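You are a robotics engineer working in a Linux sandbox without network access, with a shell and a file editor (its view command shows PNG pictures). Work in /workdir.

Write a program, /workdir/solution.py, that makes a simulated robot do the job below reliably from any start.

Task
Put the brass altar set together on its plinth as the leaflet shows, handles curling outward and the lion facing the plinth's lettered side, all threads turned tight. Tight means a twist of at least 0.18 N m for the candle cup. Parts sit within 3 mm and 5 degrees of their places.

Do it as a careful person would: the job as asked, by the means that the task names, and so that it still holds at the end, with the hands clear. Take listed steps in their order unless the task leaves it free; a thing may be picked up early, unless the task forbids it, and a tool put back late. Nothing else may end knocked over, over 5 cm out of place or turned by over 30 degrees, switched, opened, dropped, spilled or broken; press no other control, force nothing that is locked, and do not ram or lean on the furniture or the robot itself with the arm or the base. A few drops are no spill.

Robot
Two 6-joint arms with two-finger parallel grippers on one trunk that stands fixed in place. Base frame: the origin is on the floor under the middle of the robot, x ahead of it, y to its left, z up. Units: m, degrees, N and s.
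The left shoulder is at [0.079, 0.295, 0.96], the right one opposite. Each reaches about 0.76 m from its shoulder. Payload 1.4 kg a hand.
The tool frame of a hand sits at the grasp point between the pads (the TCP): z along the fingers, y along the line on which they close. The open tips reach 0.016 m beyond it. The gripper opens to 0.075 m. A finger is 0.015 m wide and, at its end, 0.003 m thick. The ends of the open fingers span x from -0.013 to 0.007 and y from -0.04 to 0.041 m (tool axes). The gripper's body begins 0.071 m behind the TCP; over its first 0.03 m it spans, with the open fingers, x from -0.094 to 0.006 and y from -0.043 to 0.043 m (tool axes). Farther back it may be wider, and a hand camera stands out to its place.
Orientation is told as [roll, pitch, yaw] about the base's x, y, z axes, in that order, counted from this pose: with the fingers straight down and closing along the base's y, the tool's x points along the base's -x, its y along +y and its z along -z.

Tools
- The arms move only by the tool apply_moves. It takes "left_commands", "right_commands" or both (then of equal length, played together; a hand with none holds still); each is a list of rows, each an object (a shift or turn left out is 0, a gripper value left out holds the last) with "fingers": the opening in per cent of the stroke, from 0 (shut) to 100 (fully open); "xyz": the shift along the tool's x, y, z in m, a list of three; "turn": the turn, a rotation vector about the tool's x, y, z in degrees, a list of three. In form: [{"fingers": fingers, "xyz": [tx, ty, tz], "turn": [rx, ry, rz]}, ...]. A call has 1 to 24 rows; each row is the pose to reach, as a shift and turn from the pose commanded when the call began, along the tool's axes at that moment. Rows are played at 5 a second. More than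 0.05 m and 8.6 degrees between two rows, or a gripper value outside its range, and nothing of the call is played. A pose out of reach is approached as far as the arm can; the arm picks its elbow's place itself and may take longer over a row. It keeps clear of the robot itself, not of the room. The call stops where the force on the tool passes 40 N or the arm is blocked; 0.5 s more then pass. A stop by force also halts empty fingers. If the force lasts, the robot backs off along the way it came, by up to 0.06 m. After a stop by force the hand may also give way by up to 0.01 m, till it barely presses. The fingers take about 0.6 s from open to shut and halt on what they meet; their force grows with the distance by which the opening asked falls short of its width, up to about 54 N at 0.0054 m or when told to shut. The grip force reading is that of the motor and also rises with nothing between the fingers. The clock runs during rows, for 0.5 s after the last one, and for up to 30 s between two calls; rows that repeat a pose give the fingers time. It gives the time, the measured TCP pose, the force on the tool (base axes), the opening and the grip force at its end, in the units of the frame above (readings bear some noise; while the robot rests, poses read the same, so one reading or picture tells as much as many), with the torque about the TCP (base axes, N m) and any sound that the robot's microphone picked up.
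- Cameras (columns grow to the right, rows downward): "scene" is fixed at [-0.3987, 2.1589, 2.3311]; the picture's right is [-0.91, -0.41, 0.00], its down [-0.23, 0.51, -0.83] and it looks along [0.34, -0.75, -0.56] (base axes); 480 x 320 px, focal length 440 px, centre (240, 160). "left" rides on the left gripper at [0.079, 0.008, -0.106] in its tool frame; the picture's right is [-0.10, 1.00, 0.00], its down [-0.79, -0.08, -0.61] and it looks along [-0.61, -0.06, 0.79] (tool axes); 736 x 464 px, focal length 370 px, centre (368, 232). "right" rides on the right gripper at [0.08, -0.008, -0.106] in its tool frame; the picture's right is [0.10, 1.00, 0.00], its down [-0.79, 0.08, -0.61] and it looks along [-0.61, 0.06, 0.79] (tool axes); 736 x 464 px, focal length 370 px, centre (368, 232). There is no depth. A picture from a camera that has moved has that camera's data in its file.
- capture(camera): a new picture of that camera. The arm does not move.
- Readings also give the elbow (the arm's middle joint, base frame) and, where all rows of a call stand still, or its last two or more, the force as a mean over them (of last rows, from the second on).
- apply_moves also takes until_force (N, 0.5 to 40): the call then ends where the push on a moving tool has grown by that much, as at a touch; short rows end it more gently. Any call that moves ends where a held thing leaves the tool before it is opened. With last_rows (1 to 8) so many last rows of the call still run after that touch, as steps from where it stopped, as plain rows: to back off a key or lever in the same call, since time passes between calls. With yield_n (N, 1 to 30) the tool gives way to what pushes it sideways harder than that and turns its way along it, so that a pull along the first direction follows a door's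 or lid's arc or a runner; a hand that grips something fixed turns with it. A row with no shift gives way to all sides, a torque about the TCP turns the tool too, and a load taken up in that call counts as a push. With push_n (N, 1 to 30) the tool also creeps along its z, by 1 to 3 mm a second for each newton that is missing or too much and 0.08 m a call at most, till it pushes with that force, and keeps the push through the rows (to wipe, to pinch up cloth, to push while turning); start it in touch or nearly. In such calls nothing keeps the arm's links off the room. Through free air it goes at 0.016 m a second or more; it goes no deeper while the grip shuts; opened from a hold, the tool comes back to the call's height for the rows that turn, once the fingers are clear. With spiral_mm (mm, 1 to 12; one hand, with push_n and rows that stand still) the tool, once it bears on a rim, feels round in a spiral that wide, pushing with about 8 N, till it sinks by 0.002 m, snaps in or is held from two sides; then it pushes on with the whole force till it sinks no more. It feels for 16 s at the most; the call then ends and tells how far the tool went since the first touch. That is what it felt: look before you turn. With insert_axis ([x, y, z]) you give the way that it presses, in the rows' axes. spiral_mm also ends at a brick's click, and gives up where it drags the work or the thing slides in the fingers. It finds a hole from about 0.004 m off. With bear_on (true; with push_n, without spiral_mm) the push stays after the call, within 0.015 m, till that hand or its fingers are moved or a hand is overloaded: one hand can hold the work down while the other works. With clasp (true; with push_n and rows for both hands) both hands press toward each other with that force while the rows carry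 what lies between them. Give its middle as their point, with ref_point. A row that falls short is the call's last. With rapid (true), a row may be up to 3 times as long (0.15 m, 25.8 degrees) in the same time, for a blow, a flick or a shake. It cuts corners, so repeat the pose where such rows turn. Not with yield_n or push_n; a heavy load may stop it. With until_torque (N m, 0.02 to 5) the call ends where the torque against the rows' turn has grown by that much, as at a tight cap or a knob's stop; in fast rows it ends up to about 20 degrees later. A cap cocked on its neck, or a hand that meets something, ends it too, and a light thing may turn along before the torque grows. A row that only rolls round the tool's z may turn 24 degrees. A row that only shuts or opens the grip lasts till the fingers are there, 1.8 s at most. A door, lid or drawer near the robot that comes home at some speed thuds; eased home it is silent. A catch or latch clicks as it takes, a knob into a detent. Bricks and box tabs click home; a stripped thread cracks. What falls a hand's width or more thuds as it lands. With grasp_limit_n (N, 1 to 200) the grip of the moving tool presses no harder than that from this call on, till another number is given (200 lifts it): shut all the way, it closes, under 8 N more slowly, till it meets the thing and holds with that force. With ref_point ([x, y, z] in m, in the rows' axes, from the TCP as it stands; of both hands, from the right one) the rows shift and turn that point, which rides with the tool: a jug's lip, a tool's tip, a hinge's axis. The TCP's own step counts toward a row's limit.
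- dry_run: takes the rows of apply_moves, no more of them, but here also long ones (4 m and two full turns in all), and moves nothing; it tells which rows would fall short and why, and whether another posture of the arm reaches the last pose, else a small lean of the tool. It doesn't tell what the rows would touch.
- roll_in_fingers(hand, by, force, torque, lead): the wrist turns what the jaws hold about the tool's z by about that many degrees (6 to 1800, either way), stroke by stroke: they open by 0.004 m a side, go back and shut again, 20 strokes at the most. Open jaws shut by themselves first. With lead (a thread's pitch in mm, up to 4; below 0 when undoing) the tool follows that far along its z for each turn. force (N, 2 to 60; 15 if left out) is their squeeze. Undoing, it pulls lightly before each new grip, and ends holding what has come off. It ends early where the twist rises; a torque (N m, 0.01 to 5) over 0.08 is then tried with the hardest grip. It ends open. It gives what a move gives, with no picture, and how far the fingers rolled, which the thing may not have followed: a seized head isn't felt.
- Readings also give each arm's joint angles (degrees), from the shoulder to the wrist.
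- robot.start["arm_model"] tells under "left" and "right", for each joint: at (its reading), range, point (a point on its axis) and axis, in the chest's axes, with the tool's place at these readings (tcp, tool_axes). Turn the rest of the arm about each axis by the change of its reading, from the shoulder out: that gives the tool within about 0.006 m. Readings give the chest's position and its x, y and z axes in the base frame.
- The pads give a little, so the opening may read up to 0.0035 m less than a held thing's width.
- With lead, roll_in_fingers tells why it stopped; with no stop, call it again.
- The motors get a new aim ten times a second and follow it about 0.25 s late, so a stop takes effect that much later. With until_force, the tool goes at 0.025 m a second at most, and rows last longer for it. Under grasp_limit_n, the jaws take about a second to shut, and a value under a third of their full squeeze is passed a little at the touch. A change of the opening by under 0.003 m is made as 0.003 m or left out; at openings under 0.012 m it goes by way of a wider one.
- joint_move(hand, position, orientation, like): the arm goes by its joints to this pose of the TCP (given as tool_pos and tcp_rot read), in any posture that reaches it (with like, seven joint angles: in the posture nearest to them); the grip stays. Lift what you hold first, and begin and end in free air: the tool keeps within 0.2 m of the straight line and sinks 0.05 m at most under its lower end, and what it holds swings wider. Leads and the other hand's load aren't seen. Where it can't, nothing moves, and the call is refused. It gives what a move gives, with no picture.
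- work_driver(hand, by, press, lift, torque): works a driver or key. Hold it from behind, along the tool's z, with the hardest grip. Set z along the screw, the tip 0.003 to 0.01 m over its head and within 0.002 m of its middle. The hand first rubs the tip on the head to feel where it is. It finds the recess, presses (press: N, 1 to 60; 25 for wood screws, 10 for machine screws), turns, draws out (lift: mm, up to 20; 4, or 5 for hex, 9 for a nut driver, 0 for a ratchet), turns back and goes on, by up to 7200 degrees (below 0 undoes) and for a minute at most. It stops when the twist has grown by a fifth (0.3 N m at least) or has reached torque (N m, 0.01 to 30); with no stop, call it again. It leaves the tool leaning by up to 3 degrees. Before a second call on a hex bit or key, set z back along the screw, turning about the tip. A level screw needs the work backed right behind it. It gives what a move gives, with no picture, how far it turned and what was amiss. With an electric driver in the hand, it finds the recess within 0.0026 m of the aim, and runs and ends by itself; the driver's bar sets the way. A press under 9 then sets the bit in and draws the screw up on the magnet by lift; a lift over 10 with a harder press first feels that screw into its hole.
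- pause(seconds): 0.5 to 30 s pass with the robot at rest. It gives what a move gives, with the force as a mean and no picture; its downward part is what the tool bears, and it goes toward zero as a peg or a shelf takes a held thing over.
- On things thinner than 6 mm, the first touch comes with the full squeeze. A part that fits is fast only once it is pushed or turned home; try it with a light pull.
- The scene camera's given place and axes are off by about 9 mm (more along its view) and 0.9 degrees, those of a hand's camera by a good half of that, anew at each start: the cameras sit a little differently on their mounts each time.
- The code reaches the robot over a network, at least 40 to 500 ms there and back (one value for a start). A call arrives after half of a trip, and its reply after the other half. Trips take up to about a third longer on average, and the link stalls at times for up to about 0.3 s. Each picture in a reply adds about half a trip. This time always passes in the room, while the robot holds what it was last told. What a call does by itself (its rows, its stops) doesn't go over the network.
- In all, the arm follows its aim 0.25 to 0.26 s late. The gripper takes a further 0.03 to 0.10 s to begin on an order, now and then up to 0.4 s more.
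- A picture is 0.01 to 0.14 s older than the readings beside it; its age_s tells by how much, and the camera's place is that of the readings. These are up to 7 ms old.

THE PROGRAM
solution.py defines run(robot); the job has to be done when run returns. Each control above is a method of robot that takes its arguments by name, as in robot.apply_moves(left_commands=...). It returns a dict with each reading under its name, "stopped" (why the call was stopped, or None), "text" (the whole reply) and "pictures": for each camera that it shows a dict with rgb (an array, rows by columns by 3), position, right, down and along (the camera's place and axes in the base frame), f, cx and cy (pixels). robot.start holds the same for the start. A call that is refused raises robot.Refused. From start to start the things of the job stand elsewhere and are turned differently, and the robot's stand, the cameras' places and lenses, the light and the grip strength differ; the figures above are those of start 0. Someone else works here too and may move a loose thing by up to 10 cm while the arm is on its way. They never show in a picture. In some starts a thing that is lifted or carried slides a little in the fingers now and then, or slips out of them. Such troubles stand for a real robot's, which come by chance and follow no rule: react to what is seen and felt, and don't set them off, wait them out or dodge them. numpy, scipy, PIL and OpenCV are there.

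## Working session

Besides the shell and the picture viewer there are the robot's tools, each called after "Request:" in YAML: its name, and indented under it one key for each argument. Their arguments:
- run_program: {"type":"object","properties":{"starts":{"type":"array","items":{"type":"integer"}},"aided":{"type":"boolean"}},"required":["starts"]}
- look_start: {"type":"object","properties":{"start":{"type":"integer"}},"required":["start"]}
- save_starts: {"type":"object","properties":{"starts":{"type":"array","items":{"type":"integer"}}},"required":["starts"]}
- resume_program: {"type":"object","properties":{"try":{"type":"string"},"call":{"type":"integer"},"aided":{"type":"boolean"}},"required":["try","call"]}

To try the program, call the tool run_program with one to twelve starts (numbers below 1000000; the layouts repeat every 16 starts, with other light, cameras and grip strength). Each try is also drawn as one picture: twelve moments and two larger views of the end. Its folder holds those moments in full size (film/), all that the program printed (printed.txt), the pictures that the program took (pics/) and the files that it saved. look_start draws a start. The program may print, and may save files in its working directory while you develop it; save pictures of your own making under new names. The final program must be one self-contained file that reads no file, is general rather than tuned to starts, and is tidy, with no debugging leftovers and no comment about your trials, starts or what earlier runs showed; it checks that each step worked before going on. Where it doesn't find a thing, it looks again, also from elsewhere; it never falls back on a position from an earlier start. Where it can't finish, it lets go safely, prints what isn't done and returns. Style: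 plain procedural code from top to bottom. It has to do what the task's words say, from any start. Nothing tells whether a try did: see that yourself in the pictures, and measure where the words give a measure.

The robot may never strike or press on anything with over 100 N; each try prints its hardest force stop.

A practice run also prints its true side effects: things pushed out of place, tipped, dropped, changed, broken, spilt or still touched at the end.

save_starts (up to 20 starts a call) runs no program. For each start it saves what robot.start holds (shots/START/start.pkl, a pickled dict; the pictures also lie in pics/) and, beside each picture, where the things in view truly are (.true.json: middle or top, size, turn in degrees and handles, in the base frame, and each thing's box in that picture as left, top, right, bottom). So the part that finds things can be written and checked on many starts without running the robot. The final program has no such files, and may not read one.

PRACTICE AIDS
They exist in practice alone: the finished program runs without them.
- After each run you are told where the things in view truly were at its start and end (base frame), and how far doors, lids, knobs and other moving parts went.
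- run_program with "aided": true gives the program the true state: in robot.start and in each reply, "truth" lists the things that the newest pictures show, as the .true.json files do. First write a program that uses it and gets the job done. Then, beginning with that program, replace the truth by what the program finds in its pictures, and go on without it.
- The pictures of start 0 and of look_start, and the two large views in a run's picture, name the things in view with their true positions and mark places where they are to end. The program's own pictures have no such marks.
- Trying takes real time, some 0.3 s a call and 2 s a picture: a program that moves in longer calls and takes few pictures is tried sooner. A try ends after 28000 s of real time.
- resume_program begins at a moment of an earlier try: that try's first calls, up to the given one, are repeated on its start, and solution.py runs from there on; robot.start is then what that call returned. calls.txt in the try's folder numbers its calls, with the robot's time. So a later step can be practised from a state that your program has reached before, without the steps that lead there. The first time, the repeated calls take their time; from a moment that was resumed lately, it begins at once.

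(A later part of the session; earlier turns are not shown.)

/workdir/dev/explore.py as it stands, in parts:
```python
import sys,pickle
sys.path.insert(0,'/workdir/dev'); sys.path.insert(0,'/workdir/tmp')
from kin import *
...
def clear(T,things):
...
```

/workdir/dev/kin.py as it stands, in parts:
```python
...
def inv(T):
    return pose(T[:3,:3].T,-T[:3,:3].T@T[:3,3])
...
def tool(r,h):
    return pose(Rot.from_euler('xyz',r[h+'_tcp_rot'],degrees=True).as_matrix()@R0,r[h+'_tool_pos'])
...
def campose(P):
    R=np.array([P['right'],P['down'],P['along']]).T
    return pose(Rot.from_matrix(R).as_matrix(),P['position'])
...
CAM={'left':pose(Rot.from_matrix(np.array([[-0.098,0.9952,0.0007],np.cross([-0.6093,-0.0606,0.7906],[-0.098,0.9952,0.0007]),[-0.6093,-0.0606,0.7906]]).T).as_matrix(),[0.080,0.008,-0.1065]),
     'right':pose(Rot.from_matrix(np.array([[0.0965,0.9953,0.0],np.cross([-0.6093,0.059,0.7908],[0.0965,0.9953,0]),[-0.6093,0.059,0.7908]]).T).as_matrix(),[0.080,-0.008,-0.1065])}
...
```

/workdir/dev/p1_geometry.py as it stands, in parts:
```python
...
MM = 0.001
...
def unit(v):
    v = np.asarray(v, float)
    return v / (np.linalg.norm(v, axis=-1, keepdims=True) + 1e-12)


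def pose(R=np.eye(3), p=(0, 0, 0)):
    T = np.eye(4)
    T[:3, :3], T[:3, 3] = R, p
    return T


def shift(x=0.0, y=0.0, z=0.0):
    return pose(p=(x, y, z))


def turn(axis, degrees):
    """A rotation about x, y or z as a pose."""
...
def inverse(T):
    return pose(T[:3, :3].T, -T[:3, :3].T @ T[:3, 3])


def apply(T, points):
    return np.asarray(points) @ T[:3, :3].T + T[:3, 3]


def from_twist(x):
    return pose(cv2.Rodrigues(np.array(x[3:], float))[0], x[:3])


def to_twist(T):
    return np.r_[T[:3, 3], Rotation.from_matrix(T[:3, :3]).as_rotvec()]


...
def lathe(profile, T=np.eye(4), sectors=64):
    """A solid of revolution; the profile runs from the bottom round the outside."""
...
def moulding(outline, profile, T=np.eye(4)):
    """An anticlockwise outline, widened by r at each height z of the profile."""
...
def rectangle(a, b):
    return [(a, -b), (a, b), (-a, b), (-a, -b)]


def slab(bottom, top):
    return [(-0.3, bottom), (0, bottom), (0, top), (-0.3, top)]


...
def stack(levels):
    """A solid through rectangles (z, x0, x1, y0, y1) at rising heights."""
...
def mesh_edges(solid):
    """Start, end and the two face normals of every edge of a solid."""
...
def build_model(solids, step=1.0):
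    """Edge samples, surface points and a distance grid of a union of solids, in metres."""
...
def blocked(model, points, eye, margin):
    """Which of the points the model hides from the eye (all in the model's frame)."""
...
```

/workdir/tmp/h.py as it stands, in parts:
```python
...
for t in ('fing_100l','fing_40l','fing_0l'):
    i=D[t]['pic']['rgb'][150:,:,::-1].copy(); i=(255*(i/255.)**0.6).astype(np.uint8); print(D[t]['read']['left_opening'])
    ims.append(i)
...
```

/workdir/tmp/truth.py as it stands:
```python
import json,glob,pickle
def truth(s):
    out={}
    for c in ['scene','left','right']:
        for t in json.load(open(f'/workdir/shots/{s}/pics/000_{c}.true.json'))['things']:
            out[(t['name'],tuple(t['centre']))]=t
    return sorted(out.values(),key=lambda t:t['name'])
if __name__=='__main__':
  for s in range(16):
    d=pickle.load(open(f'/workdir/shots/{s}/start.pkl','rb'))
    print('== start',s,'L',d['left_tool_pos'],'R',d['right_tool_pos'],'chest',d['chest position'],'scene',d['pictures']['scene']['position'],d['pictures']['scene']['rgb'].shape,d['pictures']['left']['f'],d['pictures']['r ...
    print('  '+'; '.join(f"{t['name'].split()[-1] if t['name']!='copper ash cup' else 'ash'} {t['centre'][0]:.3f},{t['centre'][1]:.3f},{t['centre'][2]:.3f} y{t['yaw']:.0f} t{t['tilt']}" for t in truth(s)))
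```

View /workdir/tmp/m.png

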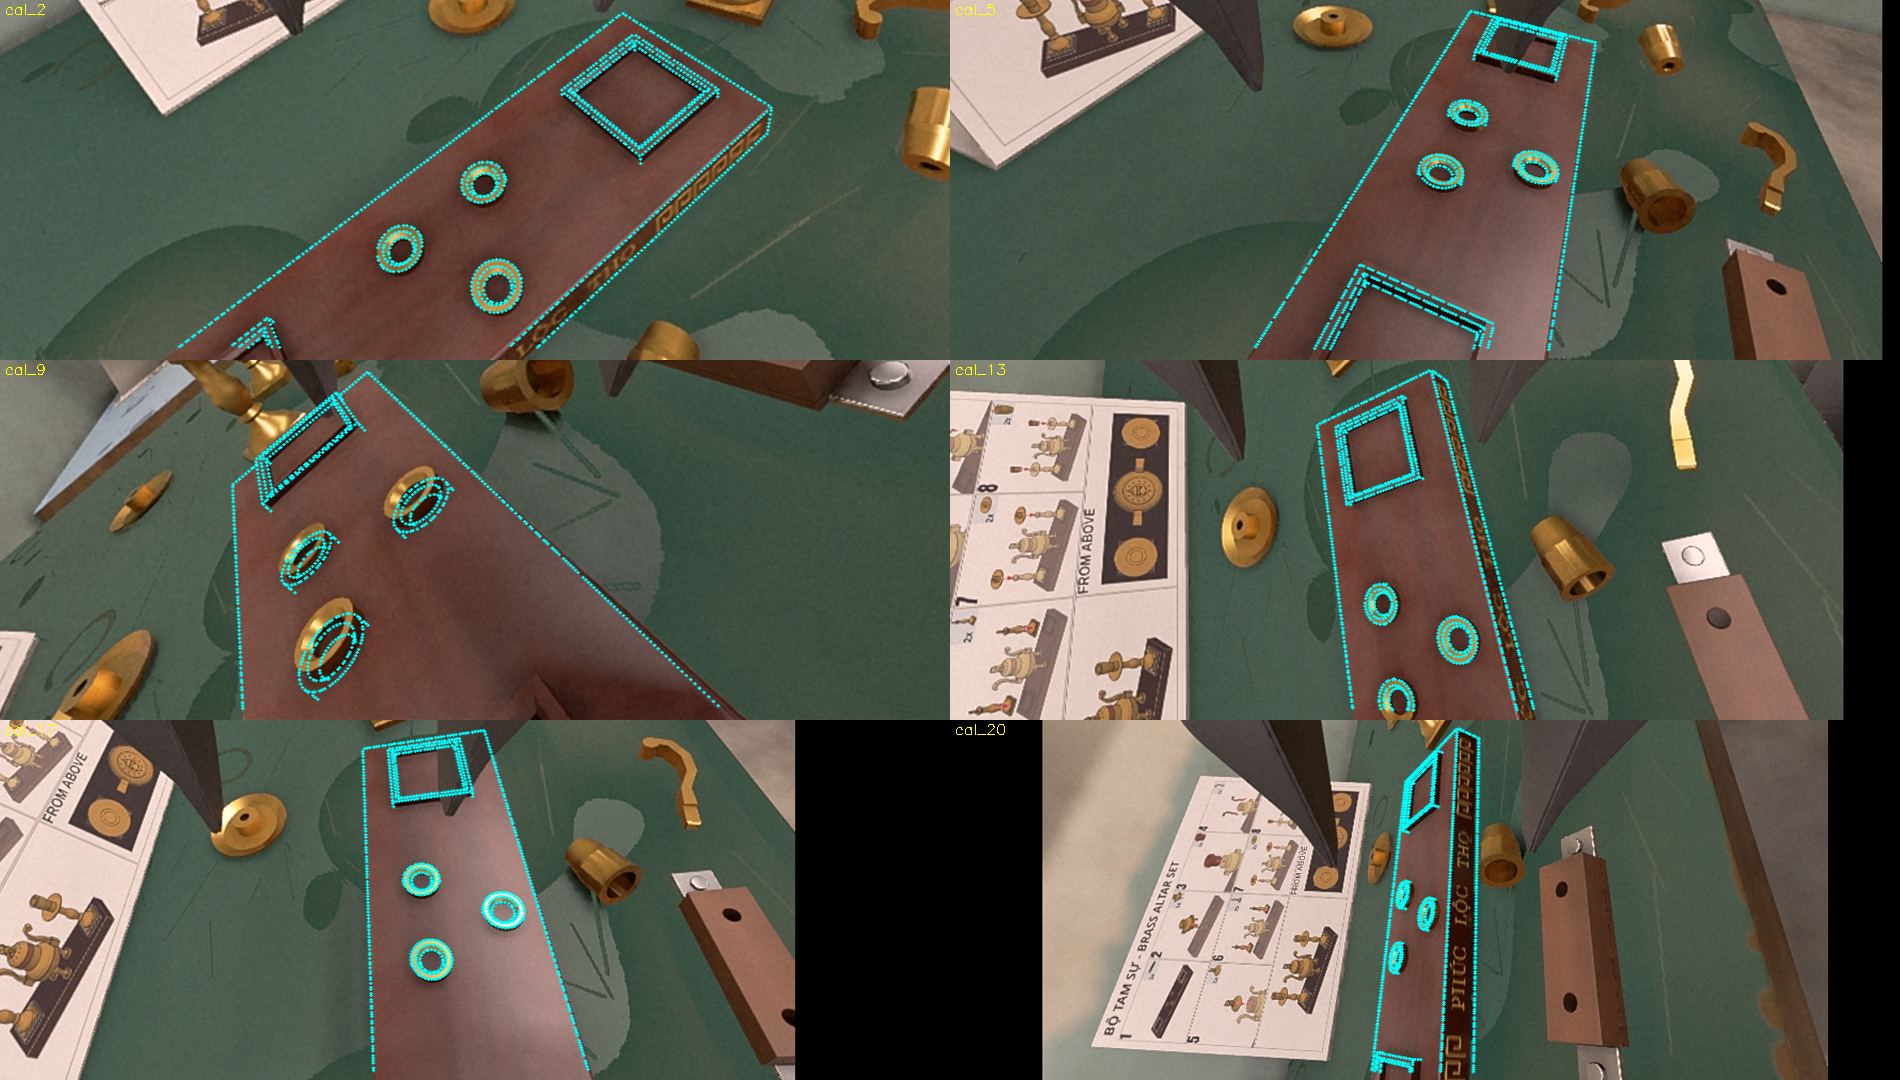

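```bash
cd /workdir; cat > tmp/col.py <<'E'
import pickle,cv2,numpy as np,json
np.set_printoptions(precision=2,suppress=True,linewidth=200)
tiles=[];maps=[]
for s in range(16):
  d=pickle.load(open(f'shots/{s}/start.pkl','rb'))
  for h in ('left','right'):
    im=cv2.GaussianBlur(d['pictures'][h]['rgb'].astype(np.float32),(0,0),0.8)+6
    a=np.log(im[...,0]/im[...,1]); b=np.log(im[...,1]/im[...,2])
    fg=np.zeros(a.shape,bool); fg[310:350,200:235]=1; fg[310:350,510:545]=1; fg[440:,300:500]=1
    a0,b0=np.median(a[fg]),np.median(b[fg]); A=a-a0;B=b-b0
    tb=(A<-0.12)
    H=np.histogram2d(B.ravel(),A.ravel(),bins=160,range=[[-0.4,1.6],[-0.9,1.1]])[0]
    if h=='left':
        t=cv2.applyColorMap((np.clip(np.log1p(H)/6,0,1)*255).astype(np.uint8),cv2.COLORMAP_TURBO); t=cv2.resize(t,None,fx=1.5,fy=1.5)
        cv2.line(t,(108,0),(108,240),(255,255,255)); cv2.line(t,(0,48),(240,48),(255,255,255)); tiles.append(t)
    if s<8: print(s,h,'finger',np.array([a0,b0]),int(np.median(im[fg][:,1])),'table',np.array([np.median(A[tb]),np.median(B[tb])]),int(np.median(im[tb][:,1])),'noise',np.round(np.median(np.abs(np.diff(d['pictures'][h]['rgb'][...,1].astype(float),axis=1))[tb[:,1:]]),1))
cv2.imwrite('tmp/m.png',np.vstack([np.hstack(tiles[:8]),np.hstack(tiles[8:])]))
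E
python3 tmp/col.py
```

```text
0 left finger [ 0.04 -0.  ] 77 table [-0.3   0.13] 104 noise 2.0
0 right finger [ 0.01 -0.  ] 88 table [-0.25  0.1 ] 117 noise 2.0
1 left finger [0.05 0.03] 67 table [-0.31  0.12] 116 noise 1.0
1 right finger [0.03 0.04] 72 table [-0.3  0.1] 108 noise 1.0
2 left finger [0.03 0.01] 79 table [-0.3   0.12] 108 noise 1.0
2 right finger [0.12 0.09] 62 table [-0.31  0.1 ] 99 noise 1.0
3 left finger [0.03 0.05] 63 table [-0.3  0.1] 111 noise 1.0
3 right finger [0.03 0.05] 59 table [-0.31  0.09] 95 noise 1.0
4 left finger [0.11 0.06] 67 table [-0.31  0.11] 99 noise 2.0
4 right finger [-0.    0.03] 47 table [-0.28  0.07] 94 noise 1.0
5 left finger [0.02 0.  ] 86 table [-0.3   0.11] 115 noise 1.0
5 right finger [-0.01 -0.03] 72 table [-0.25  0.11] 112 noise 1.0
6 left finger [0.04 0.02] 51 table [-0.31  0.13] 80 noise 2.0
6 right finger [0.05 0.05] 59 table [-0.3   0.08] 108 noise 2.0
7 left finger [0.07 0.03] 76 table [-0.3   0.13] 97 noise 1.0
7 right finger [0.03 0.05] 64 table [-0.3   0.09] 97 noise 1.0
```

View /workdir/tmp/m.png

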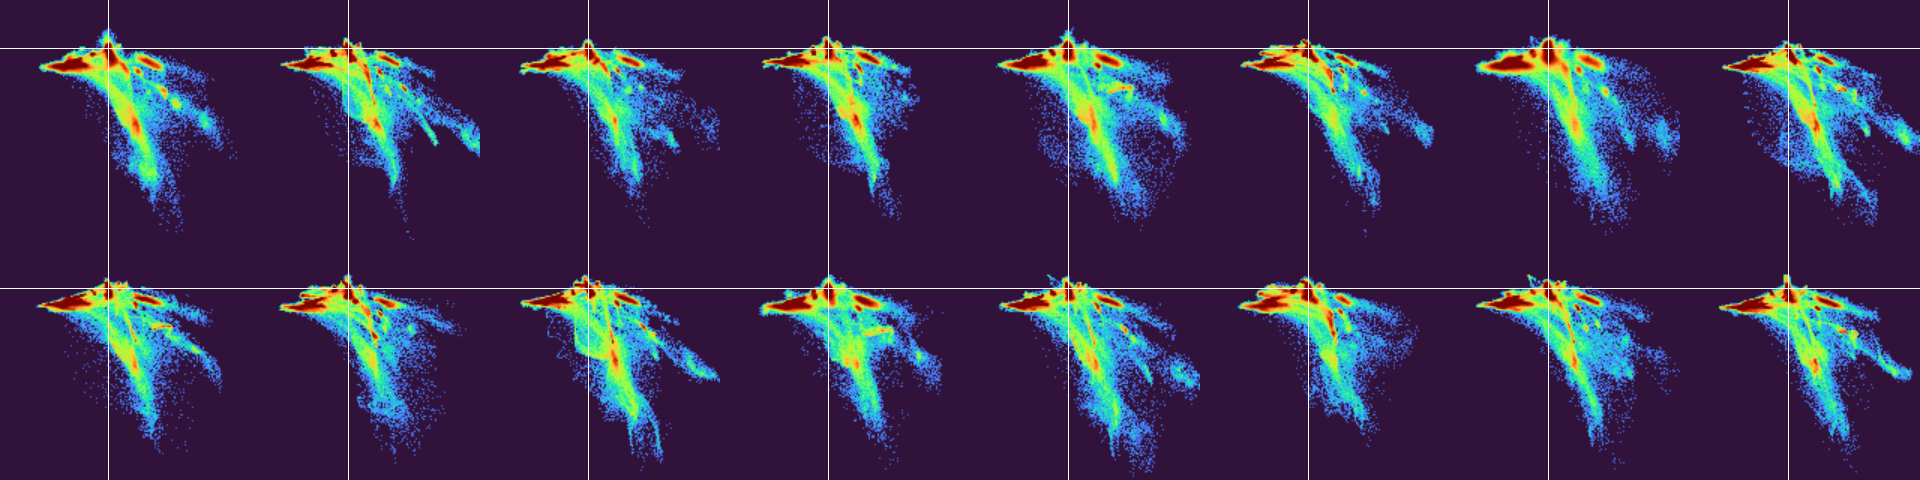

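```bash
cd /workdir; cat > dev/p3_vision.py <<'E'
from p1_geometry import *  # DEV
from scipy.linalg import block_diag

# ---------------------------------------------------------------- the scene: a tree of frames

FRAMES = {}


def add_frame(name, parent, rel, model=None, paint=None):
    FRAMES[name] = dict(parent=parent, rel=rel, model=model, paint=paint)


def lineage(name):
    return [] if name is None else [name] + lineage(FRAMES[name]["parent"])


def world(name):
    return np.eye(4) if name is None else world(FRAMES[name]["parent"]) @ FRAMES[name]["rel"]


def put(name, T, parent=None):
    """Give a frame the world pose T; from now on it rides on the parent."""
    FRAMES[name].update(parent=parent, rel=inverse(world(parent)) @ T)


def nudged(T, x):
    """T shifted along, and turned in place about, its parent's axes."""
    return pose(from_twist(x)[:3, :3] @ T[:3, :3], T[:3, 3] + x[:3])


def spread(x, y, z, rx, ry, rz):
    """The covariance of a pose from its spreads in mm and degrees."""
    return np.diag(np.r_[np.array([x, y, z]) * MM, np.radians([rx, ry, rz])] ** 2)


def bodies():
    return [name for name, frame in FRAMES.items() if frame["model"] is not None]


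# ---------------------------------------------------------------- pictures


def ramp(x, a, b):
    return np.clip((x - a) / (b - a), 0, 1)


def log_colour(rgb):
    soft = cv2.GaussianBlur(rgb.astype(np.float32), (0, 0), 0.7) + 6
    return np.log(soft[..., 0] / soft[..., 1]), np.log(soft[..., 1] / soft[..., 2]), soft[..., 1]


def make_view(rgb, camera, lens):
    """Edge channels, and for each material how much each pixel looks like it."""
    red, yellow, light = log_colour(rgb)
    gripper = np.s_[425:, 290:450]
    red, yellow = red - np.median(red[gripper]), yellow - np.median(yellow[gripper])
    hue, depth = np.degrees(np.arctan2(yellow, red)), np.hypot(red, yellow)
    gleam = ramp(light, 170, 225) * ramp(yellow, 0.04, 0.12)
    paints = dict(
        brass=np.maximum(ramp(hue, 36, 50) * ramp(hue, 135, 115) * ramp(yellow, 0.2, 0.32), gleam),
        copper=ramp(hue, 18, 28) * ramp(hue, 58, 48) * ramp(depth, 0.2, 0.35),
        wood=ramp(hue, -40, -15) * ramp(hue, 42, 28) * ramp(red, 0.03, 0.13),
        grey=ramp(depth, 0.16, 0.08) * ramp(light, 170, 140))
    f = rgb.astype(np.float32)
    tone = np.dstack([f @ np.float32([0.35, 0.5, 0.15]), f[..., 0] - f[..., 1], 0.7 * (f[..., 1] - f[..., 2])])
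    grain = np.median(np.linalg.norm(np.diff(cv2.blur(tone[:400], (1, 3)), axis=1), axis=2))
    return dict(rgb=rgb, camera=camera, lens=lens, tone=tone, faint=3 + 1.5 * grain,
                paints={k: v.astype(np.float32) for k, v in paints.items()})


def project(lens, points):
    return points[..., :2] / np.maximum(points[..., 2:], 1e-3) * lens[0] + lens[1:]


def pixel_ray(lens, u):
    u = np.asarray(u, float)
    return unit(np.concatenate([(u - lens[1:]) / lens[0], np.ones(u.shape[:-1] + (1,))], -1))


def sample(image, u, kind=cv2.INTER_LINEAR):
    u = u.astype(np.float32)
    return cv2.remap(image, u[..., 0], u[..., 1], kind, borderMode=cv2.BORDER_REPLICATE)


def outline(view, name, spacing=2.5, scene=None):
    """The visible edge points of a body: place on it, pixel, normal, and whether it is an outer edge."""
    model, lens, to_camera = FRAMES[name]["model"], view["lens"], inverse(world(view["camera"]))
    W = world(name)
    T = to_camera @ W
    eye = inverse(T)[:3, 3]
    facing1, facing2 = (np.einsum("ij,ij->i", model[n], eye - model["p"]) > 0 for n in ("n1", "n2"))
    i = np.nonzero((facing1 != facing2) | (model["crease"] & facing1))[0]
    q = apply(T, model["p"][i])
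    u = project(lens, q)
    along = project(lens, q + model["piece"][i] @ T[:3, :3].T) - u
    length = np.linalg.norm(along, axis=1) * ((q[:, 2] > 0.03) & (u > 4).all(1) & (u < [731, 459]).all(1))
    if length.sum() < 10 * spacing:
        return None
    k = np.unique(np.searchsorted(np.cumsum(length), np.arange(0.5, length.sum(), spacing)))
    i, q, u, normal = i[k], q[k], u[k], unit(along[k])[:, ::-1] * [1, -1]
    outward = (model["n1"][i] + model["n2"][i]) @ T[:3, :3].T
    normal *= np.sign(np.sum((project(lens, q + 1e-4 * outward) - u) * normal, 1, keepdims=True) + 1e-12)
    front = unit(model["n1"][i] * facing1[i, None] + model["n2"][i] * facing2[i, None])
    seen, outer = ~blocked(model, model["p"][i] + 0.25 * MM * front, eye, 0), facing1[i] != facing2[i]
    past = pixel_ray(lens, u + 2.0 * normal) * 0.9
    for other in bodies() if scene is None else scene:
        back = inverse(to_camera @ world(other))
        if other != name and seen.any():
            margin = 0.3 * MM if other in lineage(name) or name in lineage(other) else 1.2 * MM
            lifted = q[seen] + 0.25 * MM * front[seen] @ T[:3, :3].T
            seen[seen] = ~blocked(FRAMES[other]["model"], apply(back, lifted), back[:3, 3], margin)
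        if FRAMES[other]["paint"] == FRAMES[name]["paint"] and (seen & outer).any():
            outer[seen & outer] = ~blocked(FRAMES[other]["model"], apply(back, past[seen & outer]), back[:3, 3], 0)
    if seen.sum() < 6:
        return None
    return dict(index=i[seen], p=model["p"][i[seen]], u=u[seen], normal=normal[seen], outer=outer[seen],
                share=seen.mean())


def edge_candidates(view, name, line, reach):
    """Offsets and weights of the picture's edges along the normal of each outline point."""
    s = np.arange(-reach - 2.5, reach + 2.6, 0.5)
    track = line["u"][:, None] + s[None, :, None] * line["normal"][:, None]
    side = 1.2 * line["normal"][:, None, ::-1] * [1, -1]
    tone = sum(sample(view["tone"], track + k * side, cv2.INTER_CUBIC) for k in (-1, 0, 1)) / 3
    slope = np.linalg.norm(tone[:, 5:-3] - tone[:, 3:-5], axis=2)
    a, b, c = slope[:, :-2], slope[:, 1:-1], slope[:, 2:]
    peak = (b > a) & (b >= c)
    paint = sample(view["paints"][FRAMES[name]["paint"]], track)
    inside, beyond = np.maximum(paint[:, :-10], paint[:, 2:-8]), np.minimum(paint[:, 10:], paint[:, 8:-2])
    match = np.where(line["outer"][:, None], 0.06 + 0.94 * inside * (1 - beyond), 0.15 + 0.45 * inside * beyond)
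    offset = s[5:-5] + 0.25 * (a - c) / np.minimum(a - 2 * b + c, -1e-6) * peak
    return offset, peak * match * b ** 3 / (b ** 3 + view["faint"] ** 3)


def pixel_motion(view, name, points, free):
    """How the pixels of a body's points move with each of the free frames (points x 2 x 6 per frame)."""
    C, X = world(view["camera"]), apply(world(name), points)
    q = apply(inverse(C), X)
    G = np.stack([np.outer(1 / q[:, 2], C[:3, k]) - np.outer(q[:, k] / q[:, 2] ** 2, C[:3, 2]) for k in (0, 1)], 1)
    G, blocks = G * view["lens"][0], []
    for frame in free:
        sign = (frame in lineage(name)) - (frame in lineage(view["camera"]))
        axes, lever = world(FRAMES[frame]["parent"])[:3, :3], X - world(frame)[:3, 3]
        blocks += [sign * G @ axes, sign * np.cross(lever[:, None], G) @ axes]
    return np.concatenate(blocks, 2)


def seek(views, names, frame, cov, tries=700, scene=None):
    """Move a frame to where the bodies' outer edges best enclose their colours: a wide, rough search."""
    parts = []
    for view in views:
        for name in names:
            line = outline(view, name, 5.0, scene)
            if line and line["outer"].sum() > 3:
                k = line["outer"]
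                parts.append((view["paints"][FRAMES[name]["paint"]], line["u"][k], line["normal"][k],
                              pixel_motion(view, name, line["p"][k], [frame])))
    if not parts:
        return 0.0
    random, mean, now, prior = np.random.default_rng(0), np.zeros(6), cov, np.linalg.inv(cov)
    motion, total = np.vstack([m.reshape(-1, 6) for *_, m in parts]), sum(len(p[1]) for p in parts)
    for _ in range(7):
        width = np.clip(0.5 * np.sqrt(np.mean(np.sum(motion @ now * motion, 1))), 1.5, 8.0)
        x = mean + random.standard_normal((tries, 6)) @ np.linalg.cholesky(now).T
        x[0], score = mean, 0.0
        for paint, u, normal, m in parts:
            soft = cv2.GaussianBlur(paint, (0, 0), 0.6 * width)
            at = u + (x @ m.reshape(-1, 6).T).reshape(tries, -1, 2)
            score = score + (sample(soft, at - width * normal) - sample(soft, at + width * normal)).sum(1) / total
        score = score - 0.004 * np.sum(x @ prior * x, 1)
        best = x[np.argsort(-score)[:tries // 20]]
        mean, now = best[:tries // 60].mean(0), 0.8 * np.cov(best.T) + 0.2 * now
    FRAMES[frame]["rel"] = nudged(FRAMES[frame]["rel"], mean)
    return float(score.max())


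def fit(views, names, priors, widths=(4.0, 2.0, 1.2, 0.8), means=None, scene=None):
    """Fit the frames in priors (name: covariance) so that the bodies' edges lie on the pictures' edges.

    Returns the covariance of each frame, and for each camera and body the share of outer edge points
    that were found, with their number."""
    free = list(priors)
    means = {**{f: FRAMES[f]["rel"] for f in free}, **(means or {})}
    info = np.linalg.inv(block_diag(*priors.values()))
    H, found = info, {}
    for width in widths:
        rows = []
        for view in views:
            for name in names:
                line = outline(view, name, max(2.5, width), scene)
                if line:
                    J = np.einsum("ij,ijk->ik", line["normal"], pixel_motion(view, name, line["p"], free))
                    rows.append((J, *edge_candidates(view, name, line, int(3 * width) + 1), line["outer"], view, name))
        if not rows:
            break
        J, offset, weight = (np.vstack([row[k] for row in rows]) for k in range(3))
        x0 = np.concatenate([np.r_[(FRAMES[f]["rel"] - means[f])[:3, 3],
                                   to_twist(FRAMES[f]["rel"] @ inverse(means[f]))[3:]] for f in free])
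        x = np.zeros(len(x0))
        for _ in range(8):
            belief = weight * np.exp(-0.5 * ((offset - (J @ x)[:, None]) / width) ** 2)
            total = belief.sum(1)
            aim, trust = (belief * offset).sum(1) / (total + 1e-9), total / (total + 0.25) / (1.5 * width) ** 2
            H = J.T @ (J * trust[:, None]) + info
            x = np.linalg.solve(H, J.T @ (trust * aim) - info @ x0)
        for k, f in enumerate(free):
            FRAMES[f]["rel"] = nudged(FRAMES[f]["rel"], x[6 * k:6 * k + 6])
        found = {}
        for J, offset, weight, outer, view, name in rows:
            hit = (weight * (np.abs(offset - (J @ x)[:, None]) < 1.3)).max(1) > np.where(outer, 0.3, 0.2)
            found[view["camera"], name] = (hit[outer].mean() if outer.any() else 0.0, int(outer.sum()), hit.mean())
    C = np.linalg.inv(H)
    return {f: C[6 * k:6 * k + 6, 6 * k:6 * k + 6] for k, f in enumerate(free)}, found
E
cat > dev/shapefit.py <<'E'
"""dev: fit shape parameters, lens and per-view poses"""
import sys; sys.path.insert(0,'/workdir/dev'); sys.path.insert(0,'/workdir/tmp')
import os; os.environ['OPENBLAS_NUM_THREADS']='1'
from p3_vision import *
import kin, pickle, json, shapes
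from truth import truth
from scipy.spatial import cKDTree
np.set_printoptions(precision=2,suppress=True,linewidth=160)
LENS={'left':np.array([370.1,367.5,231.5]),'right':np.array([370.1,367.5,231.5])}
FM={}
def fingers(l):
    if not FM:
        for n,(s,paint,step) in shapes.finger(shapes.PAR['finger']).items(): FM[n]=build_model(s,step)
    add_frame('hand','cam',inverse(l.get('mount',kin.CAM[l['hand']]))); o=l['read'][l['hand']+'_opening']/2
    add_frame('fa','hand',shift(0,o),FM['fa'],'grey'); add_frame('fb','hand',shift(0,-o),FM['fb'],'grey')
def stage(l,M):
    FRAMES.clear(); add_frame('cam',None,np.eye(4)); add_frame('obj',None,l['T'])
    if 'fa' in M:
        o=l['read'][l['hand']+'_opening']/2
        add_frame('fa','obj',shift(0,o),*M['fa']); add_frame('fb','obj',shift(0,-o),*M['fb'])
    else:
        fingers(l)
        for n,(m,paint) in M.items(): add_frame(n,'obj',np.eye(4),m,paint)
    l['view']['lens']=l.get('lens',LENS[l['hand']])
def models(fn,P): return {n:(build_model(s,step),paint) for n,(s,paint,step) in fn(P).items()}
def prep(l,W):
    l['view']=make_view(l['pic']['rgb'],'cam',LENS[l['hand']]); l['T']=inverse(kin.campose(l['pic']))@W
def locate(l,M,wide=True,sd=(3,3,3,2.5,2.5,2.5)):
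    stage(l,M); T0=l['T']
    if wide:
        seek([l['view']],list(M),'cam',spread(*sd)); seek([l['view']],list(M),'cam',spread(*sd)/6)
    _,f=fit([l['view']],list(M),{'cam':spread(8,8,8,3,3,3)},(3,2,1.2,.8,.8))
    l['T']=inverse(world('cam'))@world('obj'); l['q']=min([f.get(('cam',n),(1,))[0] for n in M]); return l['q']
def shape_jac(fn,P,keys,M):
    def E(P): return {n:[np.vstack(x) for x in zip(*[mesh_edges(s)[:2] for s in v[0]])] for n,v in fn(P).items()}
    E0=E(P); Es=[E({**P,k:P[k]+0.01}) for k in keys]; out={}
    for name,(a,b) in E0.items():
        n=np.maximum(1,np.ceil(np.linalg.norm(b-a,axis=1)/1.2-1e-6).astype(int)); e=np.repeat(np.arange(len(a)),n)
        t=((np.arange(len(e))-np.repeat(np.cumsum(n)-n,n)+.5)/n[e])[:,None]
        j=cKDTree(a[e]+t*(b-a)[e]).query(M[name][0]['p']/MM)[1]; e=e[j]; t=t[j]
        out[name]=np.array([((x[name][0]-a)[e]*(1-t)+(x[name][1]-b)[e]*t)/0.01*MM for x in Es]).reshape(len(keys),len(e),3)
    return out
def solve(views,fn,P,keys,sig=(1,.8,.7),lens=False,psd=1.0,rotsd=2,shared=None,tsd=10):
    P=dict(P); grp=[shared(l) if shared else i for i,l in enumerate(views)]; G=sorted(set(grp)); grp=[G.index(g) for g in grp]
    for sg in sig:
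        M=models(fn,P); SJ=shape_jac(fn,P,keys,M); nk=len(keys); N=nk+6+6*len(G); blocks=[]
        for vi,l in enumerate(views):
            stage(l,M); v=l['view']
            for n in M:
                line=outline(v,n)
                if not line: continue
                s,w=edge_candidates(v,n,line,int(3*sg+1)); Jp=np.einsum('ij,ijk->ik',line['normal'],pixel_motion(v,n,line['p'],['obj']))
                J=np.zeros((len(s),N)); J[:,nk+6+6*grp[vi]:nk+12+6*grp[vi]]=Jp
                J[:,:nk]=np.einsum('kij,ij->ik',SJ[n][:,line['index']],Jp[:,:3]@l['T'][:3,:3])
                if lens: k=nk+3*(l['hand']=='right'); J[:,k]=np.sum((line['u']-v['lens'][1:])*line['normal'],1)/v['lens'][0]; J[:,k+1:k+3]=line['normal']
                blocks.append((J,s,w,vi))
        J,s,w=(np.vstack([b[k] for b in blocks]) for k in range(3)); vid=np.concatenate([np.full(len(b[0]),b[3]) for b in blocks])
        sd=np.r_[[psd]*nk,[5,3,3]*2,np.tile([tsd*MM]*3+[np.radians(rotsd)]*3,len(G))]; x=np.zeros(N)
        for it in range(10):
            q=w*np.exp(-.5*((s-(J@x)[:,None])/sg)**2); W=q.sum(1); tgt=(q*s).sum(1)/(W+1e-9); W=W/(W+0.25)/(2*sg*sg)
            H=J.T@(J*W[:,None])+np.diag(sd**-2.); x=np.linalg.solve(H,J.T@(W*tgt))
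        for k,d in zip(keys,x): P[k]+=d
        LENS['left']+=x[nk:nk+3]; LENS['right']+=x[nk+3:nk+6]
        for vi,l in enumerate(views):
            l['T']=nudged(l['T'],x[nk+6+6*grp[vi]:nk+12+6*grp[vi]]); k=vid==vi; l['q']=(W[k]*2*sg*sg).mean() if k.any() else 0
    print('dict('+','.join(f'{k}={v:.2f}' for k,v in P.items())+')'); print('loose:',[k for k,c in zip(keys,np.sqrt(np.diag(np.linalg.inv(H)))) if c>0.25])
    print('rms %.3f'%np.sqrt(np.sum(W*(tgt-J@x)**2)/W.sum()),'q %.2f'%np.mean([l['q'] for l in views]),LENS if lens else '')
    return P,models(fn,P)
def draw(view,names,size=(470,470),tag='',focus=None,gamma=1.0):
    L={n:outline(view,n) for n in names}; L={n:x for n,x in L.items() if x}; w,h=size
    F=[x['u'] for n,x in L.items() if focus is None or n in focus]
    u=np.vstack(F) if F else np.array([[0,0],[736,464]]); c=(u.min(0)+u.max(0))/2; s=min(w/(np.ptp(u[:,0])+16),h/(np.ptp(u[:,1])+16))
    A=np.array([[-s,0,w/2+s*c[0]],[0,-s,h/2+s*c[1]]]); im=cv2.warpAffine(view['rgb'][:,:,::-1].copy(),A,(w,h),flags=cv2.INTER_CUBIC)
    if gamma!=1: im=(255*(im/255.)**gamma).astype(np.uint8)
    for x in L.values():
        for (a,b),o in zip(x['u']@A[:,:2].T+A[:,2],x['outer']): cv2.circle(im,(int(a*8),int(b*8)),7,(255,255,0) if o else (255,80,255),-1,cv2.LINE_AA,3)
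    cv2.putText(im,tag,(4,14),0,0.5,(0,255,255),1); return im
def sheet(ims,out,cols):
    ims=list(ims)
    while len(ims)%cols: ims.append(np.zeros_like(ims[0]))
    cv2.imwrite(out,np.vstack([np.hstack(ims[r:r+cols]) for r in range(0,len(ims),cols)]))
def overlay(views,M,out='/workdir/tmp/m.png',cols=4,size=(470,470),gamma=1.0):
    ims=[]
    for l in views: stage(l,M); ims.append(draw(l['view'],list(M),size,l['tag']+' %.2f'%l.get('q',0),gamma=gamma))
    sheet(ims,out,cols)
E
cat > dev/shapes.py <<'E'
from p1_geometry import *
from scipy.interpolate import CubicSpline
def smooth(pts,n=3):
    pts=np.array(pts,float); t=np.arange(len(pts))
    return [tuple(x) for x in CubicSpline(t,pts,bc_type='natural')(np.linspace(0,len(pts)-1,n*(len(pts)-1)+1))]
PAR={}
def plinth(P):
    s=[moulding(rectangle(175,P['w']),slab(0,P['h']))];r=[]
    for k in (-1,1):
        s.append(moulding(rectangle(P['fo'],P['fo']),[(-1,P['h']),(0,P['h']),(0,P['ft']),(P['fi']-P['fo'],P['ft']),(P['fb']-P['fo'],P['fz']),(P['fb']-P['fo'],P['h']),(-1,P['h'])],shift(k*P['fx'])))
    for a in (-90,30,150):
        r.append(lathe([(P['ro']-1,P['h']),(P['ro'],P['h']),(P['ro'],P['rt']),(P['ri'],P['rt']),(P['rb'],P['rz']),(P['rb'],P['h']),(P['ro']-1,P['h'])],turn('z',a)@shift(P['rr']),40))
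    return dict(plinth=(s,'wood',1.2),rings=(r,'brass',0.8))
PAR['plinth']=dict(w=54.7,h=25,fo=31,ft=33,fi=27.8,fb=25.8,fz=30.5,fx=130,ro=12.2,rt=31.6,ri=9,rb=6.9,rz=28.5,rr=32)
def finger(P):
    Z=[P['z0'],P['z1'],P['z2'],P['z3'],P['z4']]
    L=[(Z[k],P[f'b{k}'],P[f'f{k}'],P[f'i{k}'],P[f'o{k}']) for k in range(5)]
    return dict(fa=([stack(L)],'grey',1.0),fb=([stack([(z,a,b,-d,-c) for z,a,b,c,d in L])],'grey',1.0))
PAR['finger']=dict(z0=-62,z1=-42,z2=-20,z3=-2,z4=16,b0=-90,b1=-65,b2=-40,b3=-22,b4=-5,f0=6,f1=6,f2=6,f3=6,f4=6,i0=3,i1=2,i2=1,i3=0.3,i4=0,o0=25,o1=19,o2=10,o3=5,o4=2)
E
cat > tmp/f1.py <<'E'
import sys; sys.path.insert(0,'/workdir/dev')
from shapefit import *
import time
log=[l for l in pickle.load(open('runs/005_start4/log.pkl','rb')) if l['tag'].startswith('cal')]
fn,P=shapes.plinth,shapes.PAR['plinth']; M=models(fn,P)
W=shift(0.513,0.109,0.74)@turn('z',-89)
V=log; t=time.time()
for l in V: prep(l,W); locate(l,M)
print(time.time()-t,np.array([l['q'] for l in V]))
V=[l for l in V if l['q']>0.5]
P,M=solve(V,fn,P,list(P),sig=(1.2,1,1,.8,.8,.7,.7,.7,.6,.6),lens=True)
for l in log: locate(l,M,False)
print(np.array([l['q'] for l in log]))
overlay(sorted(log,key=lambda l:l['q'])[:12:2],M,cols=2,size=(950,360))
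for l in log: del l['view']
pickle.dump((log,P,LENS),open('tmp/cal4.pkl','wb'))
E
time python3 tmp/f1.py
```

```text
8.885327577590942 [0.7  0.81 0.67 0.45 0.71 0.94 0.7  0.62 0.97 0.93 0.62 0.83 0.85 0.55 0.46 0.6  0.75 0.91 0.51 0.76 0.76 0.72 0.64 0.93 0.7  0.83 0.68 0.63 0.58 0.76 0.8
 0.65 0.77 0.64 0.87 0.45 0.68 0.89 0.88 0.64 0.67 0.65 0.89 0.49 0.74 0.68 0.72 0.51 0.68 0.57]
dict(w=54.41,h=23.95,fo=31.01,ft=30.68,fi=27.77,fb=25.81,fz=28.50,fx=130.70,ro=12.12,rt=29.75,ri=9.00,rb=6.89,rz=26.79,rr=32.21)
loose: []
rms 0.332 q 0.58 {'left': array([369.49, 365.99, 231.84]), 'right': array([371.87, 369.48, 232.03])}
[0.71 0.87 0.67 0.55 0.74 0.96 0.7  0.63 0.99 0.88 0.62 0.95 0.89 0.55 0.48 0.6  0.75 0.93 0.52 0.75 0.81 0.65 0.61 0.95 0.93 0.91 0.66 0.59 0.58 0.77 0.78
 0.71 0.73 0.65 0.91 0.44 0.76 0.86 0.95 0.59 0.64 0.66 0.92 0.67 0.77 0.69 0.71 0.58 0.78 0.56]
real	0m40.745s
user	0m38.724s
sys	0m2.243s
```

View /workdir/tmp/m.png

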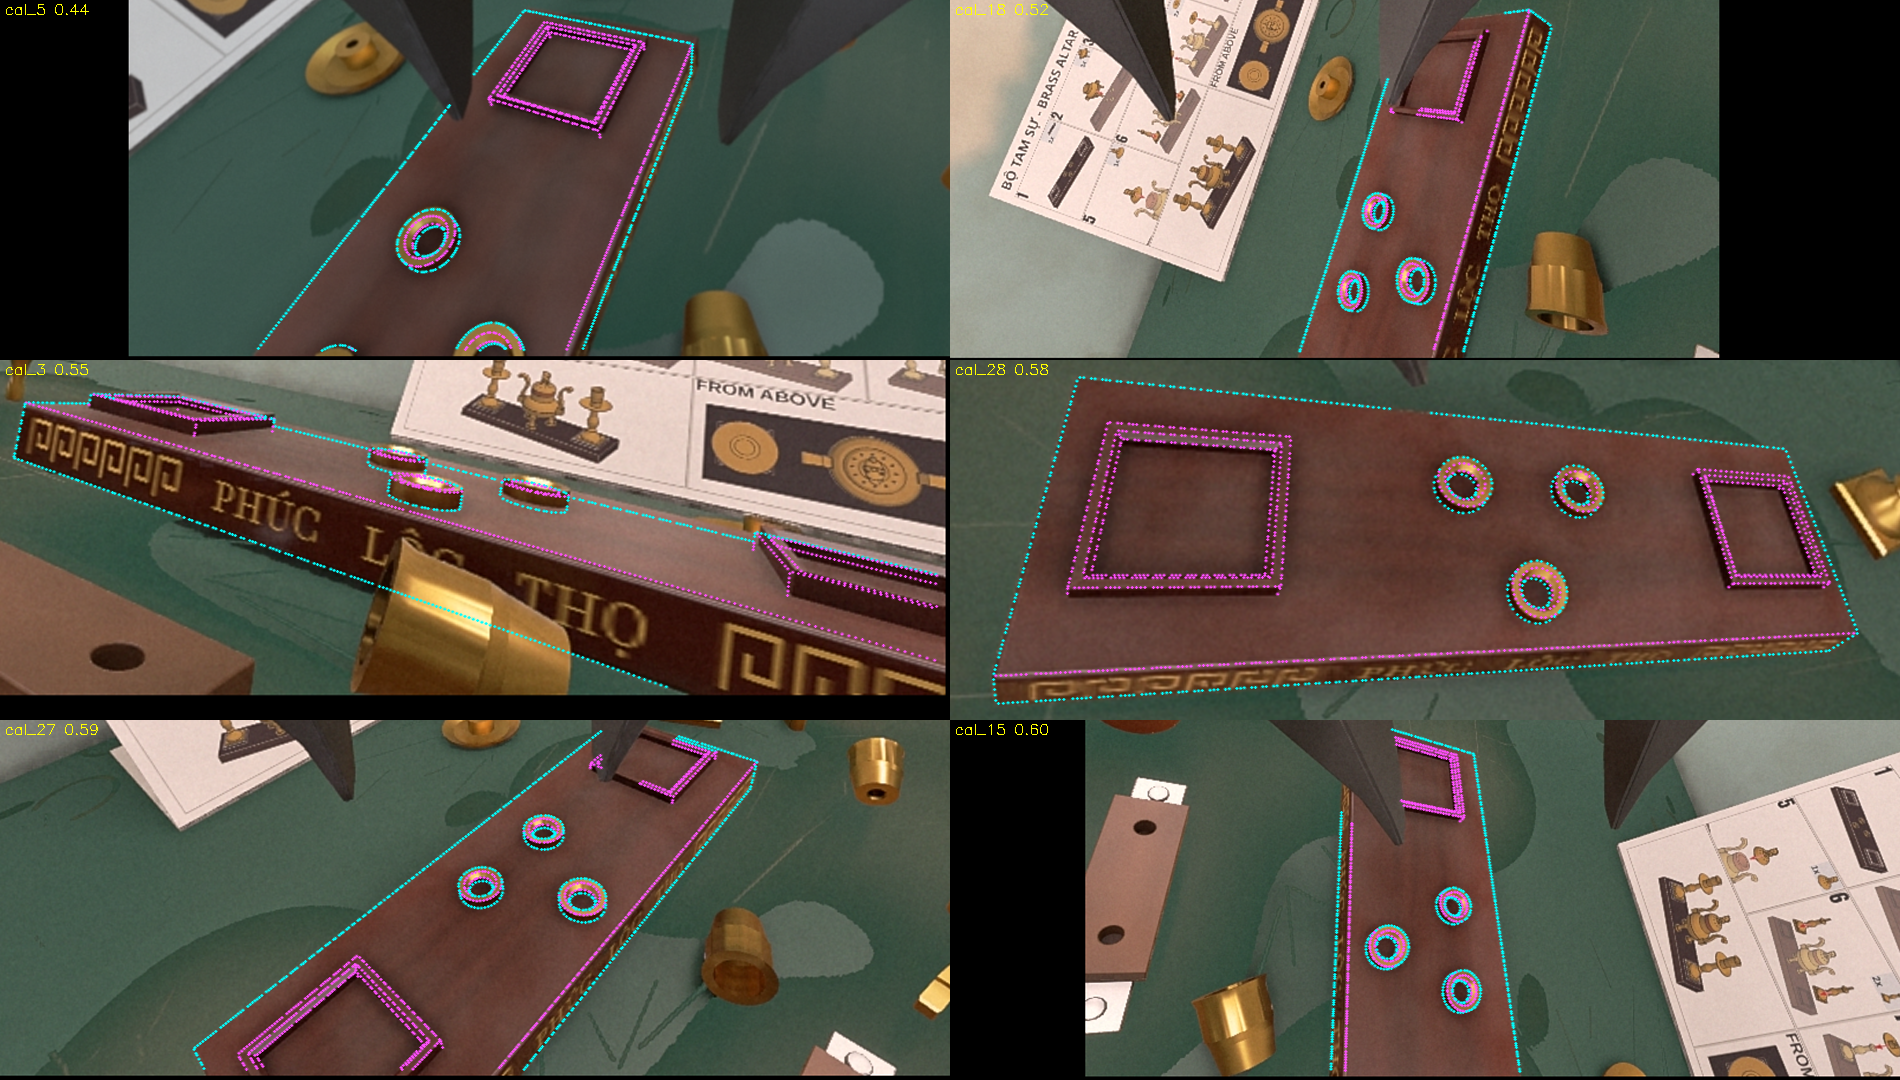

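```bash
cd /workdir; cat > tmp/z.py <<'E'
import sys; sys.path.insert(0,'/workdir/dev')
from shapefit import *
log,P,_=pickle.load(open('tmp/cal4.pkl','rb'))
def crop(l,p,hw,hh,sc):
    u=project(LENS['left'],apply(l['T'],np.array(p)*MM)); A=np.array([[-sc,0,hw+sc*u[0]],[0,-sc,hh+sc*u[1]]])
    im=cv2.warpAffine(l['pic']['rgb'][:,:,::-1].copy(),A,(2*hw,2*hh),flags=cv2.INTER_CUBIC); return (255*(im/255.)**0.6).astype(np.uint8)
sheet([crop(log[3],[-150,-40,20],320,200,6),crop(log[3],[0,-10,20],320,200,6),crop(log[28],[-130,0,25],320,200,4.5)],'tmp/m.png',3)
E
python3 tmp/z.py
cat > tmp/kinfit.py <<'E'
import sys; sys.path.insert(0,'/workdir/dev')
from shapefit import *
from scipy.optimize import least_squares
log,P,_=pickle.load(open('tmp/cal4.pkl','rb'))
M=models(shapes.plinth,P)
W=shift(0.513,0.109,0.743)@turn('z',-89)
for l in log:
    l['view']=make_view(l['pic']['rgb'],'cam',LENS[l['hand']]); locate(l,M,False); del l['view']
    C=W@inverse(l['T']); H=C@inverse(kin.CAM[l['hand']]); R=kin.tool(l['read'],l['hand']); l['C']=C
    x=to_twist(inverse(R)@H)
    if int(l['tag'][4:])<8: print(l['hand'],np.array(l['read'][l['hand']+'_joint angles']).round(),x[:3]*1000,np.degrees(x[3:]))
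pickle.dump(log,open('tmp/cal4b.pkl','wb'))
E
python3 tmp/kinfit.py
```

```text
left [ 19.  37.   0.  81.  45. 102.  62.] [13.74 -0.12 -8.33] [ 0.36 -0.67 -0.76]
left [ 28.  14.   0. 148. -28. 104.  83.] [12.75 -0.05 -8.48] [ 0.41 -0.4  -0.43]
left [ 32.  41.   0.  49.  78. 103.   1.] [14.19 -3.63 -6.95] [-1.1  -0.57 -1.03]
left [ 44.  20.   0. 132.  -2. 140.  68.] [14.05  1.95 -8.54] [ 1.14 -1.72 -1.15]
left [ 48.  26.   0.  91.  47. 111. -60.] [ 10.87  12.08 -19.5 ] [ 3.02  1.48 -0.44]
left [  6.  54.   0.  44.  77.  70. -52.] [12.06 -1.08 -5.94] [-0.78  0.03 -0.48]
left [ 28.  45.   0.  57.  65. 100.  60.] [14.96 -0.92 -6.19] [-0.04 -0.78 -0.69]
left [ 52.  34.   0. 102.  25. 121. -35.] [11.03 -2.06 -6.48] [-1.1   0.44 -0.61]
right [ 39.  50.   0.  60.  33.  85. -52.] [4.21 2.74 7.46] [-1.83 -0.39 -1.58]
right [  42.   52.    0.   52.   62.   85. -107.] [-3.59  8.07  9.08] [-1.48 -1.22 -1.94]
right [ 40.  23.   0. 115. -10.  82. -54.] [0.64 4.63 5.66] [-1.77  1.02 -1.87]
right [38. 45.  0. 84. 12. 94. 53.] [-5.87 -6.47  2.51] [ 2.47  2.05 -2.1 ]
right [ 51.  46.   0.  80.  12. 105. -72.] [-2.32  8.62 10.94] [-1.62 -0.45 -2.98]
right [ 40.  52.   0.  60.  60. 100. 112.] [-11.39  -0.21   1.44] [ 3.89  0.45 -2.71]
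right [28. 48.  0. 72. 31. 68. 42.] [-7.22 -5.07  5.13] [ 0.98  1.57 -1.71]
right [ 49.  47.   0.  62.  51.  89. -70.] [-1.19  6.65 10.59] [-1.32 -0.1  -2.26]
```

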